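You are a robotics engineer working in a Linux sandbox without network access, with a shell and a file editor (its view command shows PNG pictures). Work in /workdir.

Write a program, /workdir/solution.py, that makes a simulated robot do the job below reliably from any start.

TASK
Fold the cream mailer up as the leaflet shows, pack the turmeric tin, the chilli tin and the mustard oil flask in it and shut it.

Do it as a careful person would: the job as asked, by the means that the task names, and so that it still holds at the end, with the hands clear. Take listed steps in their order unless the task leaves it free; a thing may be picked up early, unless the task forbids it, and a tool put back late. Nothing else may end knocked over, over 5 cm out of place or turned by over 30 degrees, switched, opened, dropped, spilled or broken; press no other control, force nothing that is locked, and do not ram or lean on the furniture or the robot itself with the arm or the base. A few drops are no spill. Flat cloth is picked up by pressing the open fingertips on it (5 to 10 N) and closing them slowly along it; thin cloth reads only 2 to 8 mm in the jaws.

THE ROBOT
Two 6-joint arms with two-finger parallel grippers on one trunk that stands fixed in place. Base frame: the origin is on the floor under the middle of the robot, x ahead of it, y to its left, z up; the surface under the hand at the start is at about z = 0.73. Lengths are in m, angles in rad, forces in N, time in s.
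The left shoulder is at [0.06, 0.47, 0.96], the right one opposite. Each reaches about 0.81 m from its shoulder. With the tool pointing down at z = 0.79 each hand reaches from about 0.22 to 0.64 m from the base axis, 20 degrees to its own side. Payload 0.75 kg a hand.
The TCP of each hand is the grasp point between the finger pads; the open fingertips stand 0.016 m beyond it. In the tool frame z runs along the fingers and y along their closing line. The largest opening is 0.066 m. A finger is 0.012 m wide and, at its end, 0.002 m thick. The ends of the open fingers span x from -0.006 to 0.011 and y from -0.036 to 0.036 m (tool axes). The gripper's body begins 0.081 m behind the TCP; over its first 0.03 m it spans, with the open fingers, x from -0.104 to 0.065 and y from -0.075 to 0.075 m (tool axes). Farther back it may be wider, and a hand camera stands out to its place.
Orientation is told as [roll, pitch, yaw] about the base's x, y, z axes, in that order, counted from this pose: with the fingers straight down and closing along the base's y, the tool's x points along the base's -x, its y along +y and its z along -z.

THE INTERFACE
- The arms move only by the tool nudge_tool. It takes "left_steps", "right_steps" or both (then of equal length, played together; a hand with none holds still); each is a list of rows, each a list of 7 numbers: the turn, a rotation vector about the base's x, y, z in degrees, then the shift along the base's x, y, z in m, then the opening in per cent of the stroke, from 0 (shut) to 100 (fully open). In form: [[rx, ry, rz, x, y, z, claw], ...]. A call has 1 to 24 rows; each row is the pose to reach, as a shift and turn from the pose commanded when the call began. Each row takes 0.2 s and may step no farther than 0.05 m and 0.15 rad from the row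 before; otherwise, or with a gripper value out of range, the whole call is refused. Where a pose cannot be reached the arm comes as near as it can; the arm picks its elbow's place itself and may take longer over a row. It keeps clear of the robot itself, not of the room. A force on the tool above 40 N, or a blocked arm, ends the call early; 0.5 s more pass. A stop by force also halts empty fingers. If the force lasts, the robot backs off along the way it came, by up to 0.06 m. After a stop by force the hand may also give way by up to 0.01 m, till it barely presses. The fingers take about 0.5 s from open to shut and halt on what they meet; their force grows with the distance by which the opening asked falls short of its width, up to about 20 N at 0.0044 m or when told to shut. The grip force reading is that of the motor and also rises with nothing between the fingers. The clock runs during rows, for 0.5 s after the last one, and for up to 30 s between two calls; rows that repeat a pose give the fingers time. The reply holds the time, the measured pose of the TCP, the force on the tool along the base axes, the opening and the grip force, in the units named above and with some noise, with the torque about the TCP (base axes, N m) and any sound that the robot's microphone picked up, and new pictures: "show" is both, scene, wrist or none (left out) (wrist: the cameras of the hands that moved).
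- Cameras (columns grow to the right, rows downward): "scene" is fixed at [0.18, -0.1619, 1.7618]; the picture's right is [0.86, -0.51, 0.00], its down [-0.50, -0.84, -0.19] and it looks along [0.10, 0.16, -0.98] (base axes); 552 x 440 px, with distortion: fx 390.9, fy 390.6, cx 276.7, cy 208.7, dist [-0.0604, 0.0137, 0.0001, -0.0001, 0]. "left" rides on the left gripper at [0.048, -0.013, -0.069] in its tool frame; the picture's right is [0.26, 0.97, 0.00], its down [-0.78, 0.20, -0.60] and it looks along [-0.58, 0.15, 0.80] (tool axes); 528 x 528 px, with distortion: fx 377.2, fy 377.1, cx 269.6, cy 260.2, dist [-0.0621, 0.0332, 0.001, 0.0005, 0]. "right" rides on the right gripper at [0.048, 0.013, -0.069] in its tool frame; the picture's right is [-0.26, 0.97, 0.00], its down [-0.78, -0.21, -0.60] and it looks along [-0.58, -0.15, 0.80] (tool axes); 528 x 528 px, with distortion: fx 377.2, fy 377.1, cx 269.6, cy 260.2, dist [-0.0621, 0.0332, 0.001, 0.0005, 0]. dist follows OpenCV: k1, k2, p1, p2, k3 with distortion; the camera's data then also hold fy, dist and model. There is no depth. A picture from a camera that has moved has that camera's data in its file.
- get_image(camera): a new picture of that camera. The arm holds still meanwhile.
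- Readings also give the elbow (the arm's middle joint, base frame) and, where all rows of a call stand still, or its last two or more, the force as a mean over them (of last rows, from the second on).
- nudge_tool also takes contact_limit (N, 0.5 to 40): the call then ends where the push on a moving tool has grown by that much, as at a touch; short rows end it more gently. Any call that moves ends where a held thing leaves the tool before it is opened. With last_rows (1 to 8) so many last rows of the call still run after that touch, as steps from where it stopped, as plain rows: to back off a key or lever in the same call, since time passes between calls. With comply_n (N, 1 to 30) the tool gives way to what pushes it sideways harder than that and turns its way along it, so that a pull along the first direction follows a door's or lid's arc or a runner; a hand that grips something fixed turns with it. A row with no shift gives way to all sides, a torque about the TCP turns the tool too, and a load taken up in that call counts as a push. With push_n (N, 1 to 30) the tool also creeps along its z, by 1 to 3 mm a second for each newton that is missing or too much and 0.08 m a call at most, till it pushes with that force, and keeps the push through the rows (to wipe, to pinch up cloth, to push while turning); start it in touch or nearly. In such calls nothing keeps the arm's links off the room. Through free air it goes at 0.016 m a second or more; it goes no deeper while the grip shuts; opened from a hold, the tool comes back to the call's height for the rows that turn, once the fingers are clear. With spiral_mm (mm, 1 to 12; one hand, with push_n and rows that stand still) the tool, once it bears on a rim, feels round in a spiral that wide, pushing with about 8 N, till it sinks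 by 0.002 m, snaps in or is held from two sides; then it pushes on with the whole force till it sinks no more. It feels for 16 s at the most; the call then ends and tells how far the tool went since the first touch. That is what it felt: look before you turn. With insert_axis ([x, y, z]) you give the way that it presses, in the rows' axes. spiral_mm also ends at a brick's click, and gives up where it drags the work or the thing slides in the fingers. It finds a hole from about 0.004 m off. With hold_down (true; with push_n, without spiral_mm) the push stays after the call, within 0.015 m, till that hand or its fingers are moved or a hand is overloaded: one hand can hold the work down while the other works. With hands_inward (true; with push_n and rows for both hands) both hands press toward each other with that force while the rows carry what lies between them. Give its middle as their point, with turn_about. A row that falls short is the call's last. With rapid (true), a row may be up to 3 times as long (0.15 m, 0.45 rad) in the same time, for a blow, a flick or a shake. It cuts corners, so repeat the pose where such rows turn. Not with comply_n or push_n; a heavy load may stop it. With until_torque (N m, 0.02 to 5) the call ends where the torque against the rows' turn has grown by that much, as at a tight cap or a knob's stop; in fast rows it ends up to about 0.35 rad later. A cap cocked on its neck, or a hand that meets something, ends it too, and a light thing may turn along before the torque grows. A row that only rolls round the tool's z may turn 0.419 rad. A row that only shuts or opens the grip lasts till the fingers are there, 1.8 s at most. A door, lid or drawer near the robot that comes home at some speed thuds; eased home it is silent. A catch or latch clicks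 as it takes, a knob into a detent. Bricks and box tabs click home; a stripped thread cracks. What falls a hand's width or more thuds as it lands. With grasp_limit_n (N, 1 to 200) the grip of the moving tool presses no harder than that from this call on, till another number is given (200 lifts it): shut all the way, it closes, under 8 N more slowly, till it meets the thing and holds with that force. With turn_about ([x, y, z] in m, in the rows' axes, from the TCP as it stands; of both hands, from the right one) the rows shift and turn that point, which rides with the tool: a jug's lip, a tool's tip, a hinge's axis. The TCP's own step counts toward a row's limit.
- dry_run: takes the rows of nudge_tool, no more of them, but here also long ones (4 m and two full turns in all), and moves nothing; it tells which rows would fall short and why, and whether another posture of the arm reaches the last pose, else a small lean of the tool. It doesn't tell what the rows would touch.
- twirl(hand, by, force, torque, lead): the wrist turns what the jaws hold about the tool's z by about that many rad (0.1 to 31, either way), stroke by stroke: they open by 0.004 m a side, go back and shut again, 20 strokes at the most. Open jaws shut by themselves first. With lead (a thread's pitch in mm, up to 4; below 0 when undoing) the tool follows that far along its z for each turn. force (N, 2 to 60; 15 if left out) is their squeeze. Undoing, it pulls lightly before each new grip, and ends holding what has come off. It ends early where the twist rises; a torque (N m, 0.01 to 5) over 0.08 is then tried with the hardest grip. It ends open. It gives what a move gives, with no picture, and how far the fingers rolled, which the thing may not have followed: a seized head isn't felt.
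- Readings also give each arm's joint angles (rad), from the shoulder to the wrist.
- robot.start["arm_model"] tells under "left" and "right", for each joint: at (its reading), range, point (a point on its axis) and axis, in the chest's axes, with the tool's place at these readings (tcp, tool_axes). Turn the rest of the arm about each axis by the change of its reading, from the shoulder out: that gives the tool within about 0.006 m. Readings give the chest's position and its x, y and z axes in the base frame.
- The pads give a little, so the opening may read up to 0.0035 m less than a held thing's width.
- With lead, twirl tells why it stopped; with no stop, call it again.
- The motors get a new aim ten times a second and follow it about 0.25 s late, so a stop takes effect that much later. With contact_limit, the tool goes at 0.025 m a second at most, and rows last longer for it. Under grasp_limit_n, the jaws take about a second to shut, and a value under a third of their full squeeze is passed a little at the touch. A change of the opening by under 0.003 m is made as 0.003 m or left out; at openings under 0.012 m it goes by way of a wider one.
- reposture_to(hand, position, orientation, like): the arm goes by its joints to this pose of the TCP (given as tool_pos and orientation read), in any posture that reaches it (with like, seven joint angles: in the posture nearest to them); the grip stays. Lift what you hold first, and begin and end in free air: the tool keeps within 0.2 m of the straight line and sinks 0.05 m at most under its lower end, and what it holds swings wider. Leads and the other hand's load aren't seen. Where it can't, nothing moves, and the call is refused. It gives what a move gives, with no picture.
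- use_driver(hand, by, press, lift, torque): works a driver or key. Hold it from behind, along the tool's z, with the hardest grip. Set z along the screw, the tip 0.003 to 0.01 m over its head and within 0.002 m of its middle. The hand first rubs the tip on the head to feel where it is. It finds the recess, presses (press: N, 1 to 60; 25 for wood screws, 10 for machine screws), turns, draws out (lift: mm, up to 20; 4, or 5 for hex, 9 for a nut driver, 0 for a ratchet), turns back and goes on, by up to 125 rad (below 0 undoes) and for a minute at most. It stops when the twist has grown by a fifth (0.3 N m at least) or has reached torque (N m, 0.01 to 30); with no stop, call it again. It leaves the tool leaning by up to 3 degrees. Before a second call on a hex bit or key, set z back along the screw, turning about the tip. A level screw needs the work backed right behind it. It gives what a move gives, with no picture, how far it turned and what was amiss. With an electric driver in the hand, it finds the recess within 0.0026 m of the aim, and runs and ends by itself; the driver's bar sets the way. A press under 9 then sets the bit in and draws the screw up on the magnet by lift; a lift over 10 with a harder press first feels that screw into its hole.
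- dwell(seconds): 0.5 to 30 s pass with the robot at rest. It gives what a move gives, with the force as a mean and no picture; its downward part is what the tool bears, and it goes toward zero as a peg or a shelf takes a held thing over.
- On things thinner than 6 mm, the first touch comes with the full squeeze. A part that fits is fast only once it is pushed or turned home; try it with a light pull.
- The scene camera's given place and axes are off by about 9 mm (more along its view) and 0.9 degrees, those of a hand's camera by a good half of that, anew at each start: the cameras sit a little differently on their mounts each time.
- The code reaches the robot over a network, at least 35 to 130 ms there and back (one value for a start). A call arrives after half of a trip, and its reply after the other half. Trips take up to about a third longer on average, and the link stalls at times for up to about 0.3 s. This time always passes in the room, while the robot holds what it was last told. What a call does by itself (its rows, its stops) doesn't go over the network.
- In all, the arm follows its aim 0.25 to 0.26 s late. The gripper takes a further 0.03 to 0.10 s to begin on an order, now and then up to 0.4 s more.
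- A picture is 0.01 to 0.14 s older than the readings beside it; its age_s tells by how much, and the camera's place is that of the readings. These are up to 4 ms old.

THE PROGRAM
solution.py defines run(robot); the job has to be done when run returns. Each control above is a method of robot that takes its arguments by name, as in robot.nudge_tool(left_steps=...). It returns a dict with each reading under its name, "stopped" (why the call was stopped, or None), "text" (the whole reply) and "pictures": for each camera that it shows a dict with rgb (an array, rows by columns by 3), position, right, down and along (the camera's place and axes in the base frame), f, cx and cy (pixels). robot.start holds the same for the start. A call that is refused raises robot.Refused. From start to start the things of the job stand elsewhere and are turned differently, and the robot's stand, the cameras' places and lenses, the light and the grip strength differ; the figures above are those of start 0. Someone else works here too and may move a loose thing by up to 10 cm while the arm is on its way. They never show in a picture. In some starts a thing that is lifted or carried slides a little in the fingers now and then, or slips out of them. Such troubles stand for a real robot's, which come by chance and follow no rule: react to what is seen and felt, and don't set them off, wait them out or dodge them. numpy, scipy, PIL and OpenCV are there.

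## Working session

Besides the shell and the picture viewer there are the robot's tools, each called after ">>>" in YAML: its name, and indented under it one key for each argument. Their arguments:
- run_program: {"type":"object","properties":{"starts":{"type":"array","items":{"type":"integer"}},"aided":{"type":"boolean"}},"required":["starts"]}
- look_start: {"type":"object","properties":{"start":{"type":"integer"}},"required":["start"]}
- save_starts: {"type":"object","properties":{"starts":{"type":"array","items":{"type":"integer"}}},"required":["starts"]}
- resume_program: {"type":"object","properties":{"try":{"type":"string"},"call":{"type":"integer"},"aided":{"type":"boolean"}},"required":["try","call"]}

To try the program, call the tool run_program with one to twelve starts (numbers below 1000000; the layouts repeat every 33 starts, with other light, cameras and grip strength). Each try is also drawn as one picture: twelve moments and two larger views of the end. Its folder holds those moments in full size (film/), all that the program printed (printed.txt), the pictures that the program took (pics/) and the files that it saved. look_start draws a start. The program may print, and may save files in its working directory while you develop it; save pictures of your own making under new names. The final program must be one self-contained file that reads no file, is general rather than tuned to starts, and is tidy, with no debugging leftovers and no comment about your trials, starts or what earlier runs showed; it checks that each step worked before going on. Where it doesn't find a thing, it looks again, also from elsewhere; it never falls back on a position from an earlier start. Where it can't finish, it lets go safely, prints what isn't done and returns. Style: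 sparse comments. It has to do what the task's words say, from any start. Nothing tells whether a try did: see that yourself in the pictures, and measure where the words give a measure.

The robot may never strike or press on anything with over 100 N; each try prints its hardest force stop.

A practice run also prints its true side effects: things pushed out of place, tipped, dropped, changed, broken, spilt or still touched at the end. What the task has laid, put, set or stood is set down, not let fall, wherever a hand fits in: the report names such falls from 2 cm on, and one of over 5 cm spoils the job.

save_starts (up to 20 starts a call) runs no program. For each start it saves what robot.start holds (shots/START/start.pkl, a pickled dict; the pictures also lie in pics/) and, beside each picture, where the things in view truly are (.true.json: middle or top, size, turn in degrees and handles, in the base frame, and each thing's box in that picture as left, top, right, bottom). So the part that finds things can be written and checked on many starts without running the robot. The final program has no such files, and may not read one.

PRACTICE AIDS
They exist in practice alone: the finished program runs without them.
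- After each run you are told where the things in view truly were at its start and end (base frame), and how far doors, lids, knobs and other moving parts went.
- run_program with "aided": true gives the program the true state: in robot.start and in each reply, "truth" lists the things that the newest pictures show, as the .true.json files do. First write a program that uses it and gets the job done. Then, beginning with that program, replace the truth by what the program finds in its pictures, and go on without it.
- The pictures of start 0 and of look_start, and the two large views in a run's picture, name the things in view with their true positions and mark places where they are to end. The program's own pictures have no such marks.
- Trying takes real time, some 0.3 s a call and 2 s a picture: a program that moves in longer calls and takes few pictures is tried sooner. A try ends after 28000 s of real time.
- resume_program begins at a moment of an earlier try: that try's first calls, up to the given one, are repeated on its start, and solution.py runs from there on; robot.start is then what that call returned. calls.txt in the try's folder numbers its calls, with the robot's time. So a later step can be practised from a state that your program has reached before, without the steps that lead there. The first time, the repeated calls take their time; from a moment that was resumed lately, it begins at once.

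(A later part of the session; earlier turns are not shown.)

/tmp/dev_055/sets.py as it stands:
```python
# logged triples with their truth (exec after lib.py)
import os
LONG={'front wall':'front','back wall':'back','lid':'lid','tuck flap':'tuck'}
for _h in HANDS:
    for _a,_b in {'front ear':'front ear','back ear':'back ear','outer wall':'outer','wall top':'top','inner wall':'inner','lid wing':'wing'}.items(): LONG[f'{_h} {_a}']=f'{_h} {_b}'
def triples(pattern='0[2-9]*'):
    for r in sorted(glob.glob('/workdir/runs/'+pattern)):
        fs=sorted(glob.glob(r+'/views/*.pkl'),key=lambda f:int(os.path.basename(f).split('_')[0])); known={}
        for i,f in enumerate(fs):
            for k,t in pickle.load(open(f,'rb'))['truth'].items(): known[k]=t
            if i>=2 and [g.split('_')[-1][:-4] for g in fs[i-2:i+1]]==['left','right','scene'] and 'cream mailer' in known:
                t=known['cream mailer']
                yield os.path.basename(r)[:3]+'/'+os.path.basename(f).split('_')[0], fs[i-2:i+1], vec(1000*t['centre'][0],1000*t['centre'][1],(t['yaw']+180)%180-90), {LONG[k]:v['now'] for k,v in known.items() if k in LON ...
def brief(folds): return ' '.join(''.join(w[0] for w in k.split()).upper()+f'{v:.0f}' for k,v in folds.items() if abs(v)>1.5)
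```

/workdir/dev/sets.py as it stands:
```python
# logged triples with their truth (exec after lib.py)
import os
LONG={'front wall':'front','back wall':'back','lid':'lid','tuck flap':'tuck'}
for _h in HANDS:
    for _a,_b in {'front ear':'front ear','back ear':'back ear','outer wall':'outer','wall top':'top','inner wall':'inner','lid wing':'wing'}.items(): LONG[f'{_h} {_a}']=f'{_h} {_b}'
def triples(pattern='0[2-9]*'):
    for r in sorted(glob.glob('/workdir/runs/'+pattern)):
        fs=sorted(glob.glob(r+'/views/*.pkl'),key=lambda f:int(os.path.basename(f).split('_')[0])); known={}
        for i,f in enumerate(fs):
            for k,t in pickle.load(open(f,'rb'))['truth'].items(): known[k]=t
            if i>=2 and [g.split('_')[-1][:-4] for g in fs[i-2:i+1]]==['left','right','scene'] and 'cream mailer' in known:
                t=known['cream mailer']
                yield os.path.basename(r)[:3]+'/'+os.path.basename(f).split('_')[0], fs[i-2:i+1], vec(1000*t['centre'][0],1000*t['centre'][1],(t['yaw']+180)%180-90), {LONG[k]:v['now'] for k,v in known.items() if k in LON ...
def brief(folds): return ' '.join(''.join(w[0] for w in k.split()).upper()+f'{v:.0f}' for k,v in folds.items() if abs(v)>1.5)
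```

```bash
cd /workdir; ls runs | tail -20; grep -n "STEP shut" -A 22 runs/057_start47/printed.txt | head -80 | cut -c1-250; echo; for s in 61 38; do echo "== $s"; grep -n "STEP shut" -B1 -A 22 runs/057_start$s/printed.txt | cut -c1-250; done
```

```text
046_start0
047_start0
048_start0
049_start0
050_start0
051_start0
052_start0
052_start3
053_start0
054_start14
054_start3
055_start10
055_start14
055_start28
055_start5
056_start22
057_start38
057_start43
057_start47
057_start61
265:STEP shut the lid
266-shut t818 L [59,21,131] g64 F[0,-1,1] R [-25,91,52] g37 F[-4,-8,18] [344]
267-shut t821 L [5,20,106] g64 F[4,-5,1] R [-25,90,52] g37 F[-5,-8,18] [345]
268-shut t823 L [4,20,106] g64 F[4,-4,0] R [-24,117,123] g38 F[4,2,-3] [346]
269-shut t824 L [-1,20,99] g64 F[1,0,4] R [-24,118,122] g38 F[2,1,-3] [347]
270-shut t827 L [-6,19,93] g34 F[2,-5,0] R [-24,119,122] g38 F[2,0,-2] [348]
271-shut t830 L [-12,18,82] g35 F[0,-2,4] R [-25,118,123] g38 F[1,1,-2] [349]
272-shut t832 L [-12,19,76] g66 F[-2,6,2] R [-25,119,123] g38 F[2,1,-3] [350]
273-shut t834 L [-17,19,57] g66 F[0,1,9] R [-25,119,123] g38 F[2,2,-2] [351]
274-shut t836 L [-17,20,56] g66 F[2,-5,20] R [-25,119,123] g38 F[2,1,-2] [352]
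275-shut t838 L [-17,20,141] g66 F[0,0,-3] R [-25,119,123] g38 F[1,1,-2] [353]
276-rest t844 L [-1,170,195] g66 F[3,-2,-2] R [-2,171,198] g66 F[2,0,-2] [355]
277-SEEN[358] t844 333,-19,3.6 (338,-17,3,tilt0) L53/50 TF60/61 LLW92/93 RLW92/94 RWT90/86 t:18,43/13,52 c:17,-64/15,-54 m:16,-7/13,2
278:STEP shut the lid
279-shut t855 L [4,20,114] g66 F[0,-1,2] R [-26,91,52] g38 F[-5,-11,20] [360]
280-shut t855 L [-1,20,108] g66 F[2,0,2] R [-26,91,52] g38 F[-6,-10,20] [361]
281-shut t857 L [-2,20,107] g66 F[0,0,1] R [-23,121,124] g38 F[2,2,-2] [362]
282-shut t858 L [-2,20,97] g66 F[1,-1,1] R [-24,121,124] g38 F[3,2,-3] [363]
283-shut t862 L [-5,19,91] g35 F[2,-5,-1] R [-25,121,124] g38 F[3,2,-2] [364]
284-shut t864 L [-11,19,80] g35 F[-1,0,2] R [-24,122,125] g38 F[2,1,-2] [365]
285-shut t866 L [-11,20,75] g66 F[-2,5,1] R [-25,122,125] g38 F[2,2,-2] [366]
286-shut t868 L [-15,20,57] g66 F[-1,3,11] R [-25,122,125] g38 F[2,2,-2] [367]
287-shut t870 L [-15,20,57] g66 F[4,-6,17] R [-25,122,125] g38 F[2,1,-2] [368]
288-shut t872 L [-16,22,141] g66 F[1,0,-3] R [-25,122,125] g38 F[2,1,-2] [369]
289-rest t878 L [-1,172,195] g66 F[3,-3,-2] R [0,171,197] g66 F[3,2,-2] [371]
290-SEEN[374] t878 341,-17,1.7 (346,-15,2,tilt0) L56/53 TF60/61 LLW92/93 RLW92/94 RWT90/86 RIW90/93 t:9,42 c:11,-65 m:8,-8
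291:STEP shut the lid
292-shut t889 L [3,21,114] g66 F[1,-1,2] R [-24,90,52] g37 F[-4,-8,19] [376]
293-shut t890 L [-2,20,110] g66 F[1,-1,1] R [-24,90,52] g37 F[-5,-9,19] [377]
294-shut t892 L [-3,20,110] g66 F[1,0,0] R [-20,121,125] g37 F[2,2,-3] [378]
295-shut t893 L [-3,19,97] g66 F[0,-1,2] R [-20,122,125] g37 F[3,2,-3] [379]
296-shut t896 L [-6,19,91] g37 F[1,-5,-1] R [-21,122,125] g37 F[3,2,-2] [380]
297-shut t898 L [-12,20,82] g37 F[0,-2,2] R [-21,123,125] g37 F[3,2,-1] [381]
298-shut t901 L [-11,20,76] g66 F[-2,4,1] R [-21,123,125] g37 F[2,1,-1] [382]
299-shut t903 L [-15,20,58] g66 F[2,-1,8] R [-21,123,125] g37 F[3,1,-2] [383]
300-shut t904 L [-15,20,57] g66 F[4,-4,15] R [-21,123,125] g37 F[2,2,-2] [384]
301-shut t906 L [-17,21,141] g66 F[1,-1,-3] R [-21,123,125] g37 F[1,1,-2] [385]
302-rest t913 L [0,169,195] g66 F[3,-1,-3] R [0,171,196] g66 F[2,3,-1] [387]
303-SEEN[390] t913 348,-14,0.8 (352,-13,1,tilt0) L57/54 TF60/61 LLW92/93 RLW92/94 RWT90/86 RIW90/93 t:1,39 c:5,-68 m:2,-11
304:STEP shut the lid
305-shut t924 L [2,22,115] g66 F[0,-1,1] R [-24,92,52] g37 F[-6,-11,19] [392]
306-shut t924 L [-2,21,111] g66 F[2,-2,1] R [-24,92,51] g37 F[-5,-10,19] [393]
307-shut t926 L [-3,21,111] g66 F[1,0,1] R [-23,122,124] g38 F[3,2,-2] [394]
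308-shut t927 L [-2,20,96] g66 F[1,0,2] R [-24,122,124] g38 F[2,3,-3] [395]
309-shut t930 L [-5,20,91] g35 F[1,-5,-1] R [-24,123,124] g38 F[2,2,-2] [396]
310-shut t933 L [-11,19,81] g35 F[-1,-1,2] R [-24,123,124] g38 F[2,2,-2] [397]
311-shut t936 L [-12,20,76] g66 F[-2,5,1] R [-24,123,125] g38 F[2,1,-2] [398]
312-shut t937 L [-15,21,57] g66 F[0,3,8] R [-24,123,125] g38 F[1,2,-3] [399]
313-shut t939 L [-15,20,57] g66 F[3,-4,15] R [-24,123,125] g38 F[2,2,-2] [400]
314-shut t941 L [-16,21,141] g66 F[0,0,-2] R [-25,123,125] g38 F[1,2,-2] [401]
315-rest t947 L [-1,171,195] g66 F[4,-2,-2] R [-1,171,196] g66 F[3,1,-2] [403]
316-SEEN[406] t947 355,-11,-1.5 (359,-10,-2,tilt0) L57/54 TF60/61 LLW91/93 RLW92/94 RWT90/86 RIW90/93 t:-7,36 c:1,-70 m:-5,-14
317:STEP shut the lid
318-shut t958 L [1,19,115] g66 F[0,-1,2] R [-23,91,53] g37 F[-6,-10,20] [408]
319-shut t959 L [-3,19,108] g66 F[3,-3,0] R [-23,91,52] g37 F[-6,-9,20] [409]
320-shut t961 L [-4,19,107] g66 F[1,-2,0] R [-23,119,123] g38 F[2,3,-3] [410]
321-shut t962 L [-4,18,95] g66 F[0,0,2] R [-24,120,124] g38 F[3,2,-3] [411]
322-shut t965 L [-5,20,91] g37 F[3,-6,-2] R [-24,120,124] g38 F[1,2,-3] [412]
323-shut t968 L [-12,19,81] g36 F[-1,0,1] R [-24,120,124] g38 F[2,2,-2] [413]
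324-shut t971 L [-12,20,76] g66 F[-2,4,1] R [-25,121,124] g38 F[2,1,-1] [414]
325-shut t972 L [-15,20,57] g66 F[0,2,10] R [-25,121,124] g38 F[1,2,-2] [415]
326-shut t974 L [-15,20,57] g66 F[3,-3,16] R [-25,121,125] g38 F[1,2,-2] [416]
327-shut t976 L [-16,20,141] g66 F[0,0,-2] R [-25,121,125] g38 F[1,1,-1] [417]
328-rest t982 L [0,171,194] g66 F[3,-2,-1] R [-1,171,196] g66 F[2,1,-2] [419]
329-SEEN[422] t982 363,-9,-3.4 (368,-8,-3,tilt0) L58/54 TF59/61 LLW91/93 RLW92/94 RWT90/86 RIW90/93 t:-17,33 c:-5,-72 m:-13,-16
330:STEP shut the lid
331-Not done: could not shut the lid.

== 61
232-SEEN[312] t737 342,-22,-0.1 (339,-22,0,tilt0) TF74/75 LLW91/93 RLW90/92 t:5,49 c:4,-60 m:14,-3
233:STEP shut the lid
234-shut t747 L [59,20,132] g65 F[0,0,3] R [-25,91,52] g38 F[-5,-9,19] [314]
235-shut t750 L [4,20,106] g65 F[5,-6,0] R [-25,90,52] g38 F[-5,-8,18] [315]
236-shut t751 L [3,20,106] g65 F[5,-4,0] R [-23,120,124] g38 F[2,2,-2] [316]
237-shut t752 L [-1,20,99] g65 F[2,-1,3] R [-23,121,124] g38 F[3,3,-1] [317]
238-shut t756 L [-7,18,93] g34 F[2,-5,1] R [-24,121,124] g38 F[3,2,-1] [318]
239-shut t758 L [-12,17,82] g35 F[0,-1,4] R [-24,122,124] g38 F[2,2,-2] [319]
240-shut t761 L [-12,20,78] g64 F[-1,4,2] R [-24,122,124] g38 F[1,1,-2] [320]
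241-shut t763 L [-17,21,53] g66 F[2,0,9] R [-24,122,125] g38 F[1,1,-1] [321]
242-shut t765 L [-17,21,52] g66 F[3,-6,18] R [-24,122,125] g38 F[2,1,-1] [322]
243-shut t767 L [-16,20,142] g66 F[1,-1,-2] R [-24,122,125] g38 F[1,2,-2] [323]
244-rest t773 L [0,170,196] g66 F[4,-3,-2] R [0,171,197] g66 F[3,1,-1] [325]
245-SEEN[328] t773 333,-19,2.5 (331,-19,3,tilt0) L92/91 TF86/89 LLW91/93 RLW90/92 t:16,45/3,51 c:9,-64/4,-57 m:22,-7/14,-3
246-The mailer is folded, packed and shut.
== 38
237-SEEN[311] t738 342,-26,0.7 (342,-22,1,tilt0) TF74/75 LLW92/93 RLW91/92 t:3,51 c:10,-59 m:4,-0
238:STEP shut the lid
239-shut t749 L [59,19,133] g66 F[1,-1,2] R [-24,91,54] g37 F[-5,-10,22] [313]
240-shut t751 L [3,20,107] g66 F[4,-6,0] R [-24,90,54] g37 F[-5,-10,21] [314]
241-shut t753 L [3,20,107] g66 F[4,-4,1] R [-23,121,123] g38 F[3,2,-2] [315]
242-shut t754 L [-1,19,99] g66 F[1,0,4] R [-23,121,125] g38 F[2,2,-1] [316]
243-shut t757 L [-7,18,94] g35 F[2,-6,0] R [-23,122,125] g38 F[1,2,-2] [317]
244-shut t759 L [-14,17,83] g36 F[-2,0,3] R [-23,122,125] g38 F[2,1,-2] [318]
245-shut t762 L [-10,19,78] g66 F[-2,5,2] R [-24,122,125] g38 F[2,1,-2] [319]
246-shut t764 L [-17,21,53] g66 F[1,-1,10] R [-24,122,125] g38 F[2,1,-2] [320]
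247-shut t765 L [-17,21,53] g66 F[2,-6,19] R [-24,122,126] g38 F[1,1,-1] [321]
248-shut t767 L [-17,20,143] g66 F[0,0,-2] R [-24,122,126] g38 F[1,0,-1] [322]
249-rest t774 L [1,171,197] g66 F[3,-2,-2] R [-1,171,197] g66 F[2,1,-1] [324]
250-SEEN[327] t774 334,-23,2.6 (335,-19,3,tilt0) L92/91 TF135/89 LLW92/93 RLW92/92 t:13,47/8,56 c:16,-62/14,-53 m:12,-4/9,5
251-The mailer is folded, packed and shut.
```

```bash
cd /workdir; ls runs/057_start47 runs/057_start47/pics | head -30; ls runs/057_start47/pics | tail -30; cat dev/mont.py; cat dev/vt.py
```

```text
runs/057_start47:
calls.txt
ck_101.pkl
ck_121.pkl
ck_141.pkl
ck_161.pkl
ck_181.pkl
ck_201.pkl
ck_222.pkl
ck_231.pkl
ck_248.pkl
ck_269.pkl
ck_284.pkl
ck_305.pkl
ck_316.pkl
ck_329.pkl
ck_342.pkl
ck_358.pkl
ck_37.pkl
ck_374.pkl
ck_390.pkl
ck_406.pkl
ck_422.pkl
ck_52.pkl
ck_71.pkl
ck_86.pkl
film
film.png
joints.pkl
pics
397_left.json
397_left.png
398_right.json
398_right.png
399_scene.json
399_scene.png
413_left.json
413_left.png
414_right.json
414_right.png
415_scene.json
415_scene.png
429_left.json
429_left.png
430_right.json
430_right.png
431_scene.json
431_scene.png
445_left.json
445_left.png
446_right.json
446_right.png
447_scene.json
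447_scene.png
461_left.json
461_left.png
462_right.json
462_right.png
463_scene.json
463_scene.png
import sys, numpy as np
from PIL import Image, ImageDraw
# usage: mont.py cols scale files...   (suffix :r rotates 180)
cols=int(sys.argv[1]); sc=float(sys.argv[2]); ims=[]
for f in sys.argv[3:]:
    rot=f.endswith(':r'); f=f[:-2] if rot else f
    im=Image.open(f).convert('RGB')
    if rot: im=im.rotate(180)
    im=im.resize((int(im.width*sc),int(im.height*sc)),Image.LANCZOS)
    ImageDraw.Draw(im).text((3,3),f.split('/')[-1],fill=(255,255,0)); ims.append(im)
w=max(i.width for i in ims); h=max(i.height for i in ims)
M=Image.new('RGB',(w*cols,h*((len(ims)+cols-1)//cols)))
for k,im in enumerate(ims): M.paste(im,(k%cols*w,k//cols*h))
M.save('/tmp/a.png')
# helpers to replay a survey offline (exec after lib.py, sets.py)
import time
def ck(run, n):
    _, ex, _ = pickle.load(open(glob.glob(f'/workdir/runs/{run}*/ck_{n}.pkl')[0], 'rb')); b = Box(ex['place']); b.folds.update(ex['folds']); b.locked = set(ex['locked']); return b
def views(run, n):
    d = glob.glob(f'/workdir/runs/{run}*/views')[0]
    return [load_view(f'{d}/{n - 2 + i:03d}_{c}.pkl') for i, c in enumerate(('left', 'right', 'scene'))]
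def overlay(V, box, dots=True):
    ims = []
    for v in V:
        s = Sight(v, BD); sc = 1.5 if v.hand else 3.5
        im = cv2.resize(v.rgb, None, fx=sc, fy=sc, interpolation=cv2.INTER_CUBIC); k, uv, step, way = s.trace(Shape(box))
        for p in uv if dots else (): cv2.circle(im, tuple(np.round(((p + .5) * sc - .5) * 16).astype(int)), 18, (255, 0, 0), -1, cv2.LINE_AA, 4)
        c = (v.project(box.point(20, 0, 40)) * sc).astype(int); x = int(np.clip(c[0] - 260, 0, im.shape[1] - 520)); y = int(np.clip(c[1] - 260, 0, im.shape[0] - 520))
        ims.append(im[y:y + 520, x:x + 520])
    return np.hstack(ims)
def save(*rows): cv2.imwrite('/tmp/a.png', np.vstack(rows)[..., ::-1])
def board_of(run):
    d = glob.glob(f'/workdir/runs/{run}*')[0]; st = pickle.load(open(d + '/ck_37.pkl', 'rb'))
    v = load_view(d + '/views/003_scene.pkl'); v.pose = st[0]['scene_pose']; return find_board(v, st[1]['place'])
```

```bash
cd /workdir; ls runs/057_start47/pics | grep png | sed -n '60,120p' | tr '\n' ' '; echo; ls runs/057_start61/pics | grep png | tail -8| tr '\n' ' '; ls runs/057_start47/views | tail -20 | tr '\n' ' '; ls runs | tr '\n' ' '; cat dev/lib.py dev/sets.py | head -80; cat dev/mock.py
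```

```text
291_left.png 293_left.png 306_left.png 307_right.png 308_scene.png 313_right.png 315_right.png 322_left.png 323_right.png 324_scene.png 327_scene.png 328_right.png 331_right.png 333_right.png 344_left.png 345_right.png 346_scene.png 355_left.png 356_right.png 357_scene.png 368_left.png 369_right.png 370_scene.png 381_left.png 382_right.png 383_scene.png 397_left.png 398_right.png 399_scene.png 413_left.png 414_right.png 415_scene.png 429_left.png 430_right.png 431_scene.png 445_left.png 446_right.png 447_scene.png 461_left.png 462_right.png 463_scene.png 
336_right.png 337_scene.png 348_left.png 349_right.png 350_scene.png 364_left.png 365_right.png 366_scene.png 328_right.pkl 329_scene.pkl 340_left.pkl 341_right.pkl 342_scene.pkl 356_left.pkl 357_right.pkl 358_scene.pkl 372_left.pkl 373_right.pkl 374_scene.pkl 388_left.pkl 389_right.pkl 390_scene.pkl 404_left.pkl 405_right.pkl 406_scene.pkl 420_left.pkl 421_right.pkl 422_scene.pkl 003_start0 004_start0 004_start16 004_start8 005_start0 006_start0 007_start0 008_start0 009_start0 010_start0 011_start0 012_start0 013_start0 014_start0 015_start0 016_start0 017_start0 018_start0 019_start0 020_start0 021_start0 022_start0 023_start0 024_start0 025_start0 026_start0 027_start0 028_start0 029_start0 030_start0 031_start0 032_start0 033_start0 034_start0 035_start0 036_start0 037_start0 038_start0 039_start0 040_start0 041_start0 042_start0 043_start0 044_start0 045_start0 046_start0 047_start0 048_start0 049_start0 050_start0 051_start0 052_start0 052_start3 053_start0 054_start14 054_start3 055_start10 055_start14 055_start28 055_start5 056_start22 057_start38 057_start43 057_start47 057_start61 import sys, glob, pickle
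src = ''.join(open(f).read() for f in sorted(glob.glob('/workdir/dev/[a-h]_*.py')))
exec(src)
np.set_printoptions(precision=2, suppress=True, linewidth=170)
def load_view(f):
    d = pickle.load(open(f, 'rb'))
    v = View(dict(rgb=d['rgb'], f=d['K'][0, 0], fy=d['K'][1, 1], cx=d['K'][0, 2], cy=d['K'][1, 2], dist=d['dist']), d['pose'])
    v.d = d; v.hand = None if d['cam'] == 'scene' else Pose(*d['hands'][d['cam']])
    return v
# logged triples with their truth (exec after lib.py)
import os
LONG={'front wall':'front','back wall':'back','lid':'lid','tuck flap':'tuck'}
for _h in HANDS:
    for _a,_b in {'front ear':'front ear','back ear':'back ear','outer wall':'outer','wall top':'top','inner wall':'inner','lid wing':'wing'}.items(): LONG[f'{_h} {_a}']=f'{_h} {_b}'
def triples(pattern='0[2-9]*'):
    for r in sorted(glob.glob('/workdir/runs/'+pattern)):
        fs=sorted(glob.glob(r+'/views/*.pkl'),key=lambda f:int(os.path.basename(f).split('_')[0])); known={}
        for i,f in enumerate(fs):
            for k,t in pickle.load(open(f,'rb'))['truth'].items(): known[k]=t
            if i>=2 and [g.split('_')[-1][:-4] for g in fs[i-2:i+1]]==['left','right','scene'] and 'cream mailer' in known:
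                t=known['cream mailer']
                yield os.path.basename(r)[:3]+'/'+os.path.basename(f).split('_')[0], fs[i-2:i+1], vec(1000*t['centre'][0],1000*t['centre'][1],(t['yaw']+180)%180-90), {LONG[k]:v['now'] for k,v in known.items() if k in LONG and 'now' in v}
def brief(folds): return ' '.join(''.join(w[0] for w in k.split()).upper()+f'{v:.0f}' for k,v in folds.items() if abs(v)>1.5)
# offline dry run (exec after lib.py and geo.py)
START = pickle.load(open('/workdir/shots/0/start.pkl', 'rb'))
class Mock(Robot):
    def __init__(s, box, start=None):
        class R: start = START
        Robot.__init__(s, R); s.box = box; s.log = []; s.t = 0; s.n = 0; s.items = []
        for h in HANDS:
            p = start[h] if start else parked(h); a = s.arms[h]; a.goal = a.q = a.solve(*p[:2]); a.claw = p.gap; a.command = p; a.anchored = True
            a.order = s.spy(a)
    def spy(s, a):
        def order(q, row):
            if np.abs(q - a.goal).max() > .3: print('  JUMP', s.n, a.hand, (q - a.goal).round(2))
            out = Arm.order(a, q, row); a.q = q; a.gap = row.gap; s.pending.setdefault(a.hand, []).append(row); return out
        return order
    def move(s, *a, **k):
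        s.pending = {}; s.n += 1; fr = sys._getframe(1); fr = fr.f_back if fr.f_code.co_name == 'go' else fr
        Robot.move(s, *a, **k)
        for i in range(len(next(iter(s.pending.values())))):
            s.log.append((s.n, {h: s.pending[h][i] if h in s.pending else s.aimed(h) for h in HANDS}, s.box.place.copy(), dict(s.box.folds), fr.f_code.co_name))
    def play(s, orders, holding):
        orders = s.short_steps(orders)
        for h in orders[0]: s.arms[h].command = orders[-1][h]
        s.t += .65 + .2 * len(orders)
    def wait(s, t): s.t += t + .1
    def report(s, limit=5, every=1, skip=()):
        for n, grp in itertools.groupby(s.log, lambda e: e[0]):
            grp = list(grp); worst = {}; q5 = 9; q6 = 0
            for k, (_, poses, place, folds, tag) in enumerate(grp):
                if k % every and k != len(grp) - 1: continue
                b = Box(place); b.folds = folds; BP = box_pieces(b) + s.items; flat = {k for k, f in b.frames().items() if f[1][2, 2] > .999}
                HP = {h: named(h, hand_pieces(h, p)) for h, p in poses.items()}; out = clear(HP['left'], HP['right'], limit + 8)
                for h in HP:
                    out += clear(HP[h], BP + [PLATE], limit) + [x for x in [(p.V[:, 2].min() - BOARD_Z, p.name, 'board') for p in HP[h][2:]] if x[0] < limit]
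                    q = inverse(h, *poses[h][:2]); q5 = min(q5, q[4]); q6 = max(q6, abs(q[5]))
                for d, a, c in out:
                    if a[2:3] == 'f' and (c in flat or c in skip): continue
                    if d < worst.get((a, c), (99,))[0]: worst[a, c] = d, k
            txt = '; '.join(f'{d:.0f} {a}/{c}@{k}' for (a, c), (d, k) in sorted(worst.items(), key=lambda e: e[1]))
            if txt or q5 < .3 or q6 > 2.9: print(n, tag, f'({len(grp)}) q5 {q5:.2f} q6 {q6:.2f}', txt)
        print('time', round(s.t, 1), 'calls', s.n); s.log = []
    def picture(s, entry, **kw):
        _, poses, place, folds, _ = entry; b = Box(place); b.folds = folds
        return draw(box_pieces(b) + s.items + sum((hand_pieces(h, p) for h, p in poses.items()), []), b.point(0, 0, 60), **kw)
_reach = Arm.reach
def _loud(a, pose):
    if a.solve(*pose[:2]) is None: print('  LEANED', a.hand, (pose.p + pose.R @ tip_point(0, 0)).round(0), inverse(a.hand, *pose[:2]))
    return _reach(a, pose)
Arm.reach = _loud
```

```bash
cd /workdir; python3 dev/mont.py 3 1 runs/057_start47/pics/381_left.png:r runs/057_start47/pics/397_left.png:r runs/057_start47/pics/398_right.png:r runs/057_start61/pics/348_left.png:r runs/057_start61/pics/364_left.png:r runs/057_start61/pics/365_right.png:r; cat dev/geo.py
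```

```text
# offline clearance model (exec after lib.py)
from scipy.spatial import ConvexHull
import itertools
def boxpts(x, y, z): return np.array(list(itertools.product(x, y, z)), float)
def cyl(r, z0, z1, c=(0, 0)): return np.array([(c[0] + r * cos(a), c[1] + r * sin(a), z) for a in range(0, 360, 45) for z in (z0, z1)])
class Piece:
    def __init__(s, name, V, step=4.):
        s.name = name; h = ConvexHull(V); s.V = V[h.vertices]; s.eq = np.unique(h.equations.round(4), axis=0); s.tri = V[h.simplices]
        P = []
        for t in s.tri:
            for a, b in ((0, 1), (1, 2), (2, 0)):
                n = max(2, int(np.linalg.norm(t[a] - t[b]) / step)); P.append(np.linspace(t[a], t[b], n))
        s.P = np.unique(np.concatenate(P).round(2), axis=0)
    def at(s, p, R):
        o = Piece.__new__(Piece); o.name = s.name; o.V = s.V @ R.T + p; o.P = s.P @ R.T + p; o.tri = s.tri @ R.T + p
        n = s.eq[:, :3] @ R.T; o.eq = np.c_[n, s.eq[:, 3] - n @ p]; o.c = o.V.mean(0); o.r = np.linalg.norm(o.V - o.c, axis=1).max(); return o
def finger_pts(f):
    return np.r_[boxpts((-1.5, 8.5), (0, 1.8), (15.5,)), boxpts((-24, 30), (2, 23), (-42,)), boxpts((-20, 20), (4, 24), (-68,))] * [1, f, 1]
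FING = {f: Piece('f%+d' % f, finger_pts(f), 2.5) for f in (1, -1)}
RAIL = Piece('rail', np.r_[boxpts((-20, 20), (-72, 72), (-68,)), boxpts((-30, 30), (-72, 72), (-97,))])
CAM = {h: Piece('cam', boxpts((20, 66), (-SIDE[h] * 13 - 12, -SIDE[h] * 13 + 12), (-90, -66))) for h in HANDS}
D405 = Piece('d405', np.r_[boxpts((-110,), (-22, 22), (-115,)), boxpts((-102,), (-22, 22), (-92,)), boxpts((-70,), (-22, 22), (-137,)), boxpts((-30,), (-18, 18), (-130, -110))])
WR = Piece('wrist', cyl(38, -225, -95))
FORE_P = Piece('fore', cyl(30, 0, 300), 10)
def hand_pieces(h, pose, fore=True):
    p, R, gap = pose[:3]
    out = [FING[f].at(p + R[:, 1] * f * gap / 2, R) for f in (1, -1)] + [x.at(p, R) for x in (RAIL, CAM[h], D405, WR)]
    q = inverse(h, p, R)
    if fore and q is not None:
        Bm = rz(-SIDE[h] * q[0] / D) @ ry((q[1] + q[2]) / D); out.append(FORE_P.at(p - R[:, 2] * WRIST - Bm[:, 2] * 300, Bm))
    return out
def pdist(a, b):
    d = np.linalg.norm(a.c - b.c) - a.r - b.r
    if d > 40: return d
    return min((a.P @ b.eq[:, :3].T + b.eq[:, 3]).max(1).min(), (b.P @ a.eq[:, :3].T + a.eq[:, 3]).max(1).min())
def clear(A, B, limit=None):
    r = sorted((round(float(pdist(a, b)), 1), a.name, b.name) for a in A for b in B)
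    return r[0] if limit is None else [x for x in r if x[0] < limit]
PARTS = PANELS
PANEL_P = {k: Piece(k, np.array([(x, y, z) for x, y in v.outline for z in (.25, 1.75)]), 3) for k, v in PANELS.items()}
SHORT = {'FW': 'front', 'BW': 'back', 'L': 'lid', 'TF': 'tuck'}
for _h in HANDS:
    for _a, _b in dict(FE='front ear', BE='back ear', OW='outer', WT='top', IW='inner', LW='wing').items(): SHORT[_h[0].upper() + _a] = _h + ' ' + _b
def mk(place, **ang):
    b = Box(place)
    for k, v in ang.items(): b.folds[SHORT[k]] = v
    return b
def box_pieces(box): return [PANEL_P[k].at(*f) for k, f in box.frames().items()]
BOARD = Piece('board', boxpts((0, 900), (-600, 600), (700, BOARD_Z)), 300).at(np.zeros(3), np.eye(3))
PLATE = Piece('plate', boxpts((-100, 180), (-560, 560), (810, 830)), 8).at(np.zeros(3), np.eye(3))
def draw(pieces, centre, az=-150, el=30, size=420, scale=1.1):
    Rv = (rz(az) @ ry(-el)); fwd = -Rv[:, 0]; right = Rv[:, 1]; up = Rv[:, 2]
    zb = np.full((size, size), 1e9); im = np.full((size, size, 3), 235, np.uint8)
    for pc in pieces:
        col = vec(235, 215, 160) if pc.name in PARTS else vec(110, 110, 130) if pc.name != 'item' else vec(220, 80, 60)
        for t in pc.tri:
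            X = t - centre; uv = np.c_[size / 2 + X @ right * scale, size / 2 - X @ up * scale]; d = X @ fwd
            n = unit(np.cross(t[1] - t[0], t[2] - t[0])); A = np.c_[uv, np.ones(3)]
            if abs(np.linalg.det(A)) < 1e-3: continue
            m = np.zeros((size, size), np.uint8); cv2.fillConvexPoly(m, np.round(uv * 16).astype(np.int32), 1, shift=4)
            i, j = np.nonzero(m); k = np.linalg.solve(A, d); z = np.clip(k[0] * j + k[1] * i + k[2], d.min(), d.max()); ok = z < zb[i, j]
            zb[i[ok], j[ok]] = z[ok]; im[i[ok], j[ok]] = col * (.45 + .55 * abs(n @ unit(vec(.3, .5, .8))))
    return im
def show(ims, cols=3):
    while len(ims) % cols: ims.append(np.zeros_like(ims[0]))
    cv2.imwrite('/tmp/a.png', np.vstack([np.hstack(ims[i:i + cols]) for i in range(0, len(ims), cols)])[..., ::-1])
def reach(h, pose):
    q = inverse(h, *pose[:2]); return q is not None and bool((q > Q_LOW + .03).all() and (q < Q_HIGH - .03).all() and q[2] > .36)

def named(h, ps):
    for p in ps: p.name = h[0].upper() + ':' + p.name
    return ps
def check(box, limit=6, tag='', **hands):
    HP = {h: named(h, hand_pieces(h, p)) for h, p in hands.items()}; BP = box_pieces(box); out = []
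    for h in HP:
        out += clear(HP[h], BP + [PLATE], limit)
        z = [(round(p.V[:, 2].min() - BOARD_Z, 1), p.name, 'board') for p in HP[h][2:]]; out += [x for x in z if x[0] < limit]
        if not reach(h, hands[h]): out.append((-99, h, 'UNREACH'))
    if len(HP) == 2: out += clear(HP['left'], HP['right'], limit + 10)
    qs = ' '.join(h[0].upper() + str(inverse(h, *p[:2])[2:].round(1)) if inverse(h, *p[:2]) is not None else '-' for h, p in hands.items())
    flat = {k for k, f in box.frames().items() if f[1][2, 2] > .999}
    out = [o for o in out if not (o[1][2:3] == 'f' and o[2] in flat)]
    print(tag, qs, '; '.join(f'{d:.0f} {a}/{b}' for d, a, b in sorted(out)))
    return sum(HP.values(), []) + BP
def touch(box, part, make, lo=-5, hi=40, hand='right'):
    """smallest offset at which the fingers of make(offset) are clear of the part"""
    B = [PANEL_P[k].at(*box.frames()[k]) for k in ([part] if isinstance(part, str) else part)]
    for _ in range(10):
        m = (lo + hi) / 2
        if clear(hand_pieces(hand, make(m), False)[:2], B)[0] > 0: hi = m
        else: lo = m
    return hi
```

View /tmp/a.png

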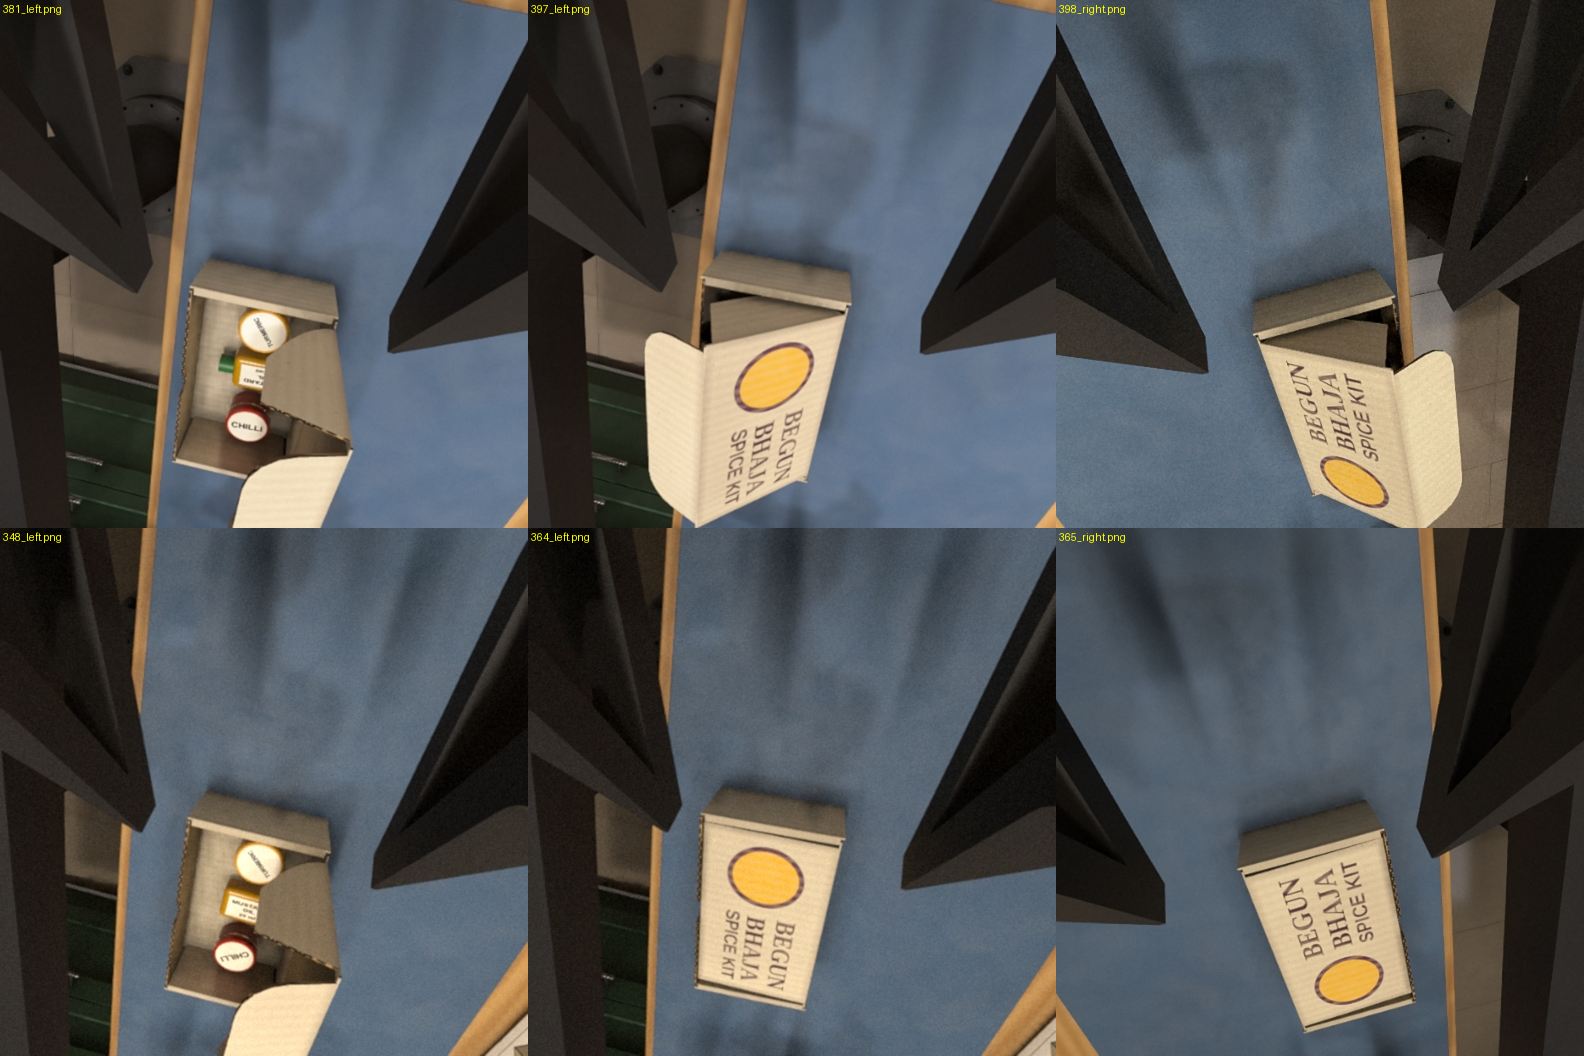

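```bash
cd /workdir; grep -n "STEP fold the tuck" -B1 -A 75 runs/057_start43/printed.txt | cut -c1-220 | head -90; for s in 47 61 38; do echo "== $s"; grep -n "STEP fold the tuck" -B1 -A 9 runs/057_start$s/printed.txt | cut -c1-220; done; grep "SEEN\[342" runs/057_start47/printed.txt
```

```text
210-SEEN[288] t666 335,-12,1.2 (336,-14,1,tilt0) t:-2,50 c:-1,-63 m:-3,-2
211:STEP fold the tuck flap
212-fold_tuck t670 L [-30,97,38] g38 F[-1,1,1] R [52,54,170] g40 F[-3,-2,1] [289]
213-fold_tuck t672 L [-30,97,38] g38 F[-1,1,2] R [53,52,170] g1 F[-4,-1,0] [290]
214-fold_tuck t679 L [-30,96,37] g38 F[0,1,1] R [39,52,142] g1 F[-2,-3,4] [292]
215-fold_tuck t685 L [-30,97,36] g38 F[0,2,1] R [41,52,142] g1 F[-1,-1,2] [293]
216-fold_tuck t690 L [-30,97,36] g38 F[0,1,2] R [-5,121,165] g30 F[2,2,-4] [294]
217-fold_tuck t693 L [-25,121,125] g38 F[2,-2,-2] R [52,143,221] g30 F[-5,-1,0] [295]
218-rest t694 L [-2,170,198] g66 F[3,-4,-2] R [0,170,197] g66 F[5,1,-2] [296]
219-rest t698 L [-3,171,199] g66 F[-4,2,0] R [-1,171,196] g66 F[-4,0,0] [300]
220-SEEN[303] t698 368,-13,1.0 (369,-14,1,tilt0) L4 TF64/66 t:-2,50 c:-1,-63 m:-3,-2
221-STEP move the tray
222-hold_front t704 L [-2,170,200] g66 F[-2,0,0] R [-57,10,25] g24 F[-3,-4,1] [304]
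223-hold_front t706 L [-2,170,200] g66 F[-1,0,0] R [-52,9,25] g1 F[-4,-4,0] [305]
224-move_tray t708 L [23,177,200] g66 F[-1,1,0] R [-50,12,24] g1 F[4,5,-2] [306]
225-leave_fron t709 L [24,177,200] g66 F[-2,1,0] R [-55,11,24] g24 F[2,4,-2] [307]
226-leave_fron t710 L [24,177,200] g66 F[-2,0,0] R [-56,43,134] g24 F[1,4,-2] [308]
227-rest t713 L [-2,169,198] g66 F[3,-2,-1] R [2,171,196] g66 F[3,2,-1] [309]
228-SEEN[312] t713 350,-14,0.6 (343,-16,0,tilt0) L4 TF64/55 t:-9,50 c:-4,-63 m:-7,-2
229-STEP fold the right wing
230-hold_front t719 L [-80,12,26] g66 F[-2,4,2] R [-10,177,197] g66 F[4,1,-3] [313]
231-hold_front t722 L [-52,11,25] g1 F[2,-6,16] R [-11,177,197] g66 F[2,1,-2] [314]
232-fold_wing t727 L [-52,11,26] g1 F[2,-6,16] R [72,115,95] g66 F[-4,-2,1] [315]
233-fold_wing t730 L [-52,12,25] g1 F[1,-4,16] R [48,61,94] g8 F[5,2,-2] [316]
234-fold_wing t733 L [-52,12,25] g1 F[1,-5,15] R [47,61,95] g9 F[3,2,-3] [317]
235-fold_wing t735 L [-52,12,25] g1 F[2,-2,15] R [24,158,128] g40 F[4,2,-2] [318]
236-leave_fron t736 L [-79,9,25] g66 F[2,-5,-1] R [24,159,129] g40 F[4,1,-2] [319]
237-leave_fron t738 L [-80,43,134] g66 F[3,-4,-1] R [23,159,129] g40 F[4,1,-2] [320]
238-rest t745 L [-1,170,198] g66 F[4,-2,-2] R [1,170,197] g64 F[4,1,-2] [322]
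239-SEEN[325] t745 350,-13,0.5 (350,-15,0,tilt0) TF66/55 LLW3/1 RLW94/94 t:2,49 c:3,-64 m:7,-4
240-STEP fold the left wing
241-hold_front t751 L [-2,171,197] g66 F[3,-2,-1] R [-78,10,25] g64 F[-2,-4,1] [326]
242-hold_front t754 L [-2,171,198] g66 F[2,-2,-1] R [-51,11,24] g1 F[1,4,16] [327]
243-fold_wing t759 L [73,115,97] g66 F[-4,2,1] R [-51,11,24] g1 F[1,3,16] [328]
244-fold_wing t763 L [46,61,95] g9 F[3,-2,-3] R [-51,11,24] g1 F[1,3,17] [329]
245-fold_wing t766 L [46,61,95] g9 F[3,-2,-3] R [-51,11,24] g1 F[1,2,16] [330]
246-fold_wing t768 L [21,157,130] g40 F[4,-2,-2] R [-51,11,24] g1 F[1,0,16] [331]
247-leave_fron t770 L [21,158,129] g40 F[3,-3,-2] R [-77,10,24] g66 F[3,5,-2] [332]
248-leave_fron t771 L [20,158,130] g40 F[4,-1,-2] R [-77,41,135] g66 F[2,3,0] [333]
249-rest t778 L [0,170,198] g64 F[4,-1,-2] R [1,171,197] g66 F[4,1,-2] [335]
250-SEEN[338] t778 351,-15,1.1 (352,-16,1,tilt0) TF64/57 LLW92/93 RLW94/94 t:6,50 c:9,-63 m:10,-2
251-STEP shut the lid
252-shut t788 L [59,17,134] g64 F[2,-1,2] R [-25,91,52] g37 F[-6,-10,20] [340]
253-shut t790 L [3,20,108] g65 F[5,-6,1] R [-24,91,52] g37 F[-6,-9,20] [341]
254-shut t792 L [2,20,108] g65 F[5,-5,1] R [-21,121,124] g38 F[3,2,-2] [342]
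255-shut t793 L [-1,19,103] g66 F[-2,3,10] R [-22,121,125] g38 F[3,2,-3] [343]
256-shut t797 L [14,17,120] g45 F[7,-4,9] R [-23,122,124] g38 F[3,2,-2] [344]
257-shut t799 L [2,14,108] g44 F[1,6,18] R [-23,122,125] g38 F[2,2,-1] [345]
258-shut t802 L [3,16,103] g66 F[0,7,18] R [-23,122,125] g38 F[2,2,-3] [346]
259-  NOTE 347 nudge_tool ['stops so far: 1, the hardest at 43 N', 'stopped in row 5 (left hand): the force on the tool passed its limit at 43 N (the readings are from after the stop); the commanded pose is now the measu
260-shut t803 L [6,16,103] g66 F[-2,3,7] R [-23,122,125] g38 F[-2,0,0] [347]
261-shut the lid: a move ended early: stopped in row 5 (left hand): the force on the tool passed its limit at 43 N (the readings are from after the stop); the commanded pose is now the measured one
262-  NOTE 348 nudge_tool ['stops so far: 1, the hardest at 43 N']
263-withdraw t805 L [-27,15,101] g66 F[-1,2,1] R [-23,123,125] g50 F[0,-1,-1] [348]
264-  NOTE 349 nudge_tool ['stops so far: 1, the hardest at 43 N']
265-withdraw t808 L [-29,16,207] g66 F[0,1,-3] R [-23,123,219] g63 F[0,0,-3] [349]
266-  NOTE 350 nudge_tool ['stops so far: 1, the hardest at 43 N']
267-  NOTE 351 nudge_tool ['stops so far: 1, the hardest at 43 N']
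268-rest t814 L [0,170,195] g66 F[4,-2,-1] R [0,170,197] g66 F[0,0,2] [351]
269-  NOTE 352 reposture_to ['stops so far: 1, the hardest at 43 N']
270-  NOTE 353 reposture_to ['stops so far: 1, the hardest at 43 N']
271-  NOTE 357 nudge_tool ['stops so far: 1, the hardest at 43 N']
272-rest t820 L [2,170,196] g66 F[4,-2,-2] R [-1,171,196] g66 F[-4,0,0] [357]
273-SEEN[360] t820 332,-18,8.5 (333,-19,8,tilt0) L26/22 TF64/69 LLW92/93 RLW93/94 t:32,49/10,51 c:20,-63/11,-62 m:29,-3/14,-3
274-STEP move the tray
275-  NOTE 361 nudge_tool ['stops so far: 1, the hardest at 43 N']
276-hold_front t826 L [1,170,196] g66 F[2,-1,-2] R [-58,10,26] g24 F[-3,-5,3] [361]
277-  NOTE 362 nudge_tool ['stops so far: 1, the hardest at 43 N']
278-hold_front t828 L [0,170,196] g66 F[3,0,-2] R [-52,10,25] g0 F[-4,-4,3] [362]
279-  NOTE 363 nudge_tool ['stops so far: 1, the hardest at 43 N']
280-move_tray t830 L [-33,170,196] g66 F[2,-1,-1] R [-52,9,26] g0 F[-2,-3,3] [363]
281-  NOTE 364 nudge_tool ['stops so far: 1, the hardest at 43 N']
282-leave_fron t831 L [-33,170,196] g66 F[2,-1,-2] R [-56,9,24] g24 F[2,4,-2] [364]
283-  NOTE 365 nudge_tool ['stops so far: 1, the hardest at 43 N']
284-leave_fron t832 L [-33,171,196] g66 F[1,-1,-2] R [-56,43,134] g24 F[3,4,-1] [365]
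285-  NOTE 366 nudge_tool ['stops so far: 1, the hardest at 43 N']
286-rest t835 L [-1,171,196] g66 F[-4,2,1] R [0,170,197] g66 F[4,2,-2] [366]
== 47
233-SEEN[305] t713 341,-19,0.2 (344,-17,0,tilt0) t:-2,49 c:-1,-58 m:-2,-2
234:STEP fold the tuck flap
235-fold_tuck t718 L [-23,92,51] g38 F[-6,11,20] R [52,53,169] g40 F[-3,-2,1] [306]
236-fold_tuck t720 L [-22,91,51] g38 F[-6,10,19] R [53,52,169] g1 F[-1,-2,2] [307]
237-fold_tuck t726 L [-22,90,51] g38 F[-3,8,18] R [41,53,142] g1 F[-2,-6,4] [309]
238-fold_tuck t733 L [-21,90,50] g38 F[-4,8,19] R [42,53,141] g1 F[-1,-5,3] [310]
239-fold_tuck t737 L [-21,89,51] g38 F[-2,5,16] R [-5,121,165] g30 F[2,3,-4] [311]
240-fold_tuck t741 L [-22,123,122] g38 F[2,-3,-2] R [52,143,222] g30 F[-4,0,0] [312]
241-rest t742 L [1,171,193] g66 F[4,-2,-2] R [1,171,197] g66 F[4,1,-1] [313]
242-SEEN[316] t742 345,-23,1.4 (348,-21,1,tilt0) TF76/76 RWT90/87 t:-2,49 c:-1,-58 m:-2,-2
243-STEP fold the right wing
== 61
201-SEEN[275] t641 339,-19,-0.1 (337,-19,0,tilt0) t:-2,50 c:-2,-60 m:-3,-3
202:STEP fold the tuck flap
203-fold_tuck t646 L [-26,91,52] g37 F[-4,11,19] R [52,53,172] g40 F[-3,-3,0] [276]
204-fold_tuck t648 L [-26,91,52] g37 F[-6,11,19] R [53,51,171] g1 F[-3,-3,1] [277]
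205-fold_tuck t655 L [-25,90,52] g37 F[-3,8,16] R [38,53,141] g1 F[-2,-2,3] [279]
206-fold_tuck t661 L [-25,90,52] g37 F[-4,7,17] R [39,53,141] g1 F[-1,-4,2] [280]
207-fold_tuck t666 L [-25,89,52] g37 F[-2,5,16] R [-4,121,167] g30 F[3,2,-4] [281]
208-fold_tuck t669 L [-25,122,124] g38 F[3,-2,-3] R [51,143,222] g30 F[-4,-1,0] [282]
209-rest t671 L [-1,171,197] g66 F[4,-2,-2] R [0,171,197] g66 F[4,1,-1] [283]
210-SEEN[286] t671 343,-23,0.7 (340,-23,1,tilt0) TF75/75 t:-2,50 c:-2,-60 m:-3,-3
211-STEP fold the right wing
== 38
206-SEEN[274] t644 339,-22,-0.4 (339,-18,0,tilt0) t:-2,51 c:4,-59 m:-2,-1
207:STEP fold the tuck flap
208-fold_tuck t648 L [-25,91,52] g37 F[-7,11,21] R [51,53,171] g40 F[-4,-1,1] [275]
209-fold_tuck t650 L [-25,91,52] g38 F[-6,12,20] R [52,53,171] g1 F[-2,-2,0] [276]
210-fold_tuck t657 L [-24,90,52] g38 F[-4,7,17] R [40,53,141] g1 F[-2,-4,2] [278]
211-fold_tuck t664 L [-24,89,52] g38 F[-4,7,18] R [40,53,141] g1 F[-2,-5,2] [279]
212-fold_tuck t668 L [-24,89,52] g38 F[-2,6,16] R [-5,121,166] g30 F[2,2,-4] [280]
213-fold_tuck t671 L [-22,122,124] g38 F[3,-4,-4] R [51,143,222] g30 F[-4,0,-1] [281]
214-rest t673 L [0,170,196] g66 F[4,-2,-2] R [0,171,196] g66 F[3,1,-1] [282]
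215-SEEN[285] t673 343,-26,0.6 (343,-23,1,tilt0) TF75/75 t:-2,51 c:4,-58 m:-2,-0
216-STEP fold the right wing
SEEN[342] t808 346,-25,1.0 (348,-23,1,tilt0) TF75/76 LLW91/93 RLW91/94 RWT90/86 t:4,50 c:7,-57 m:4,-0
```

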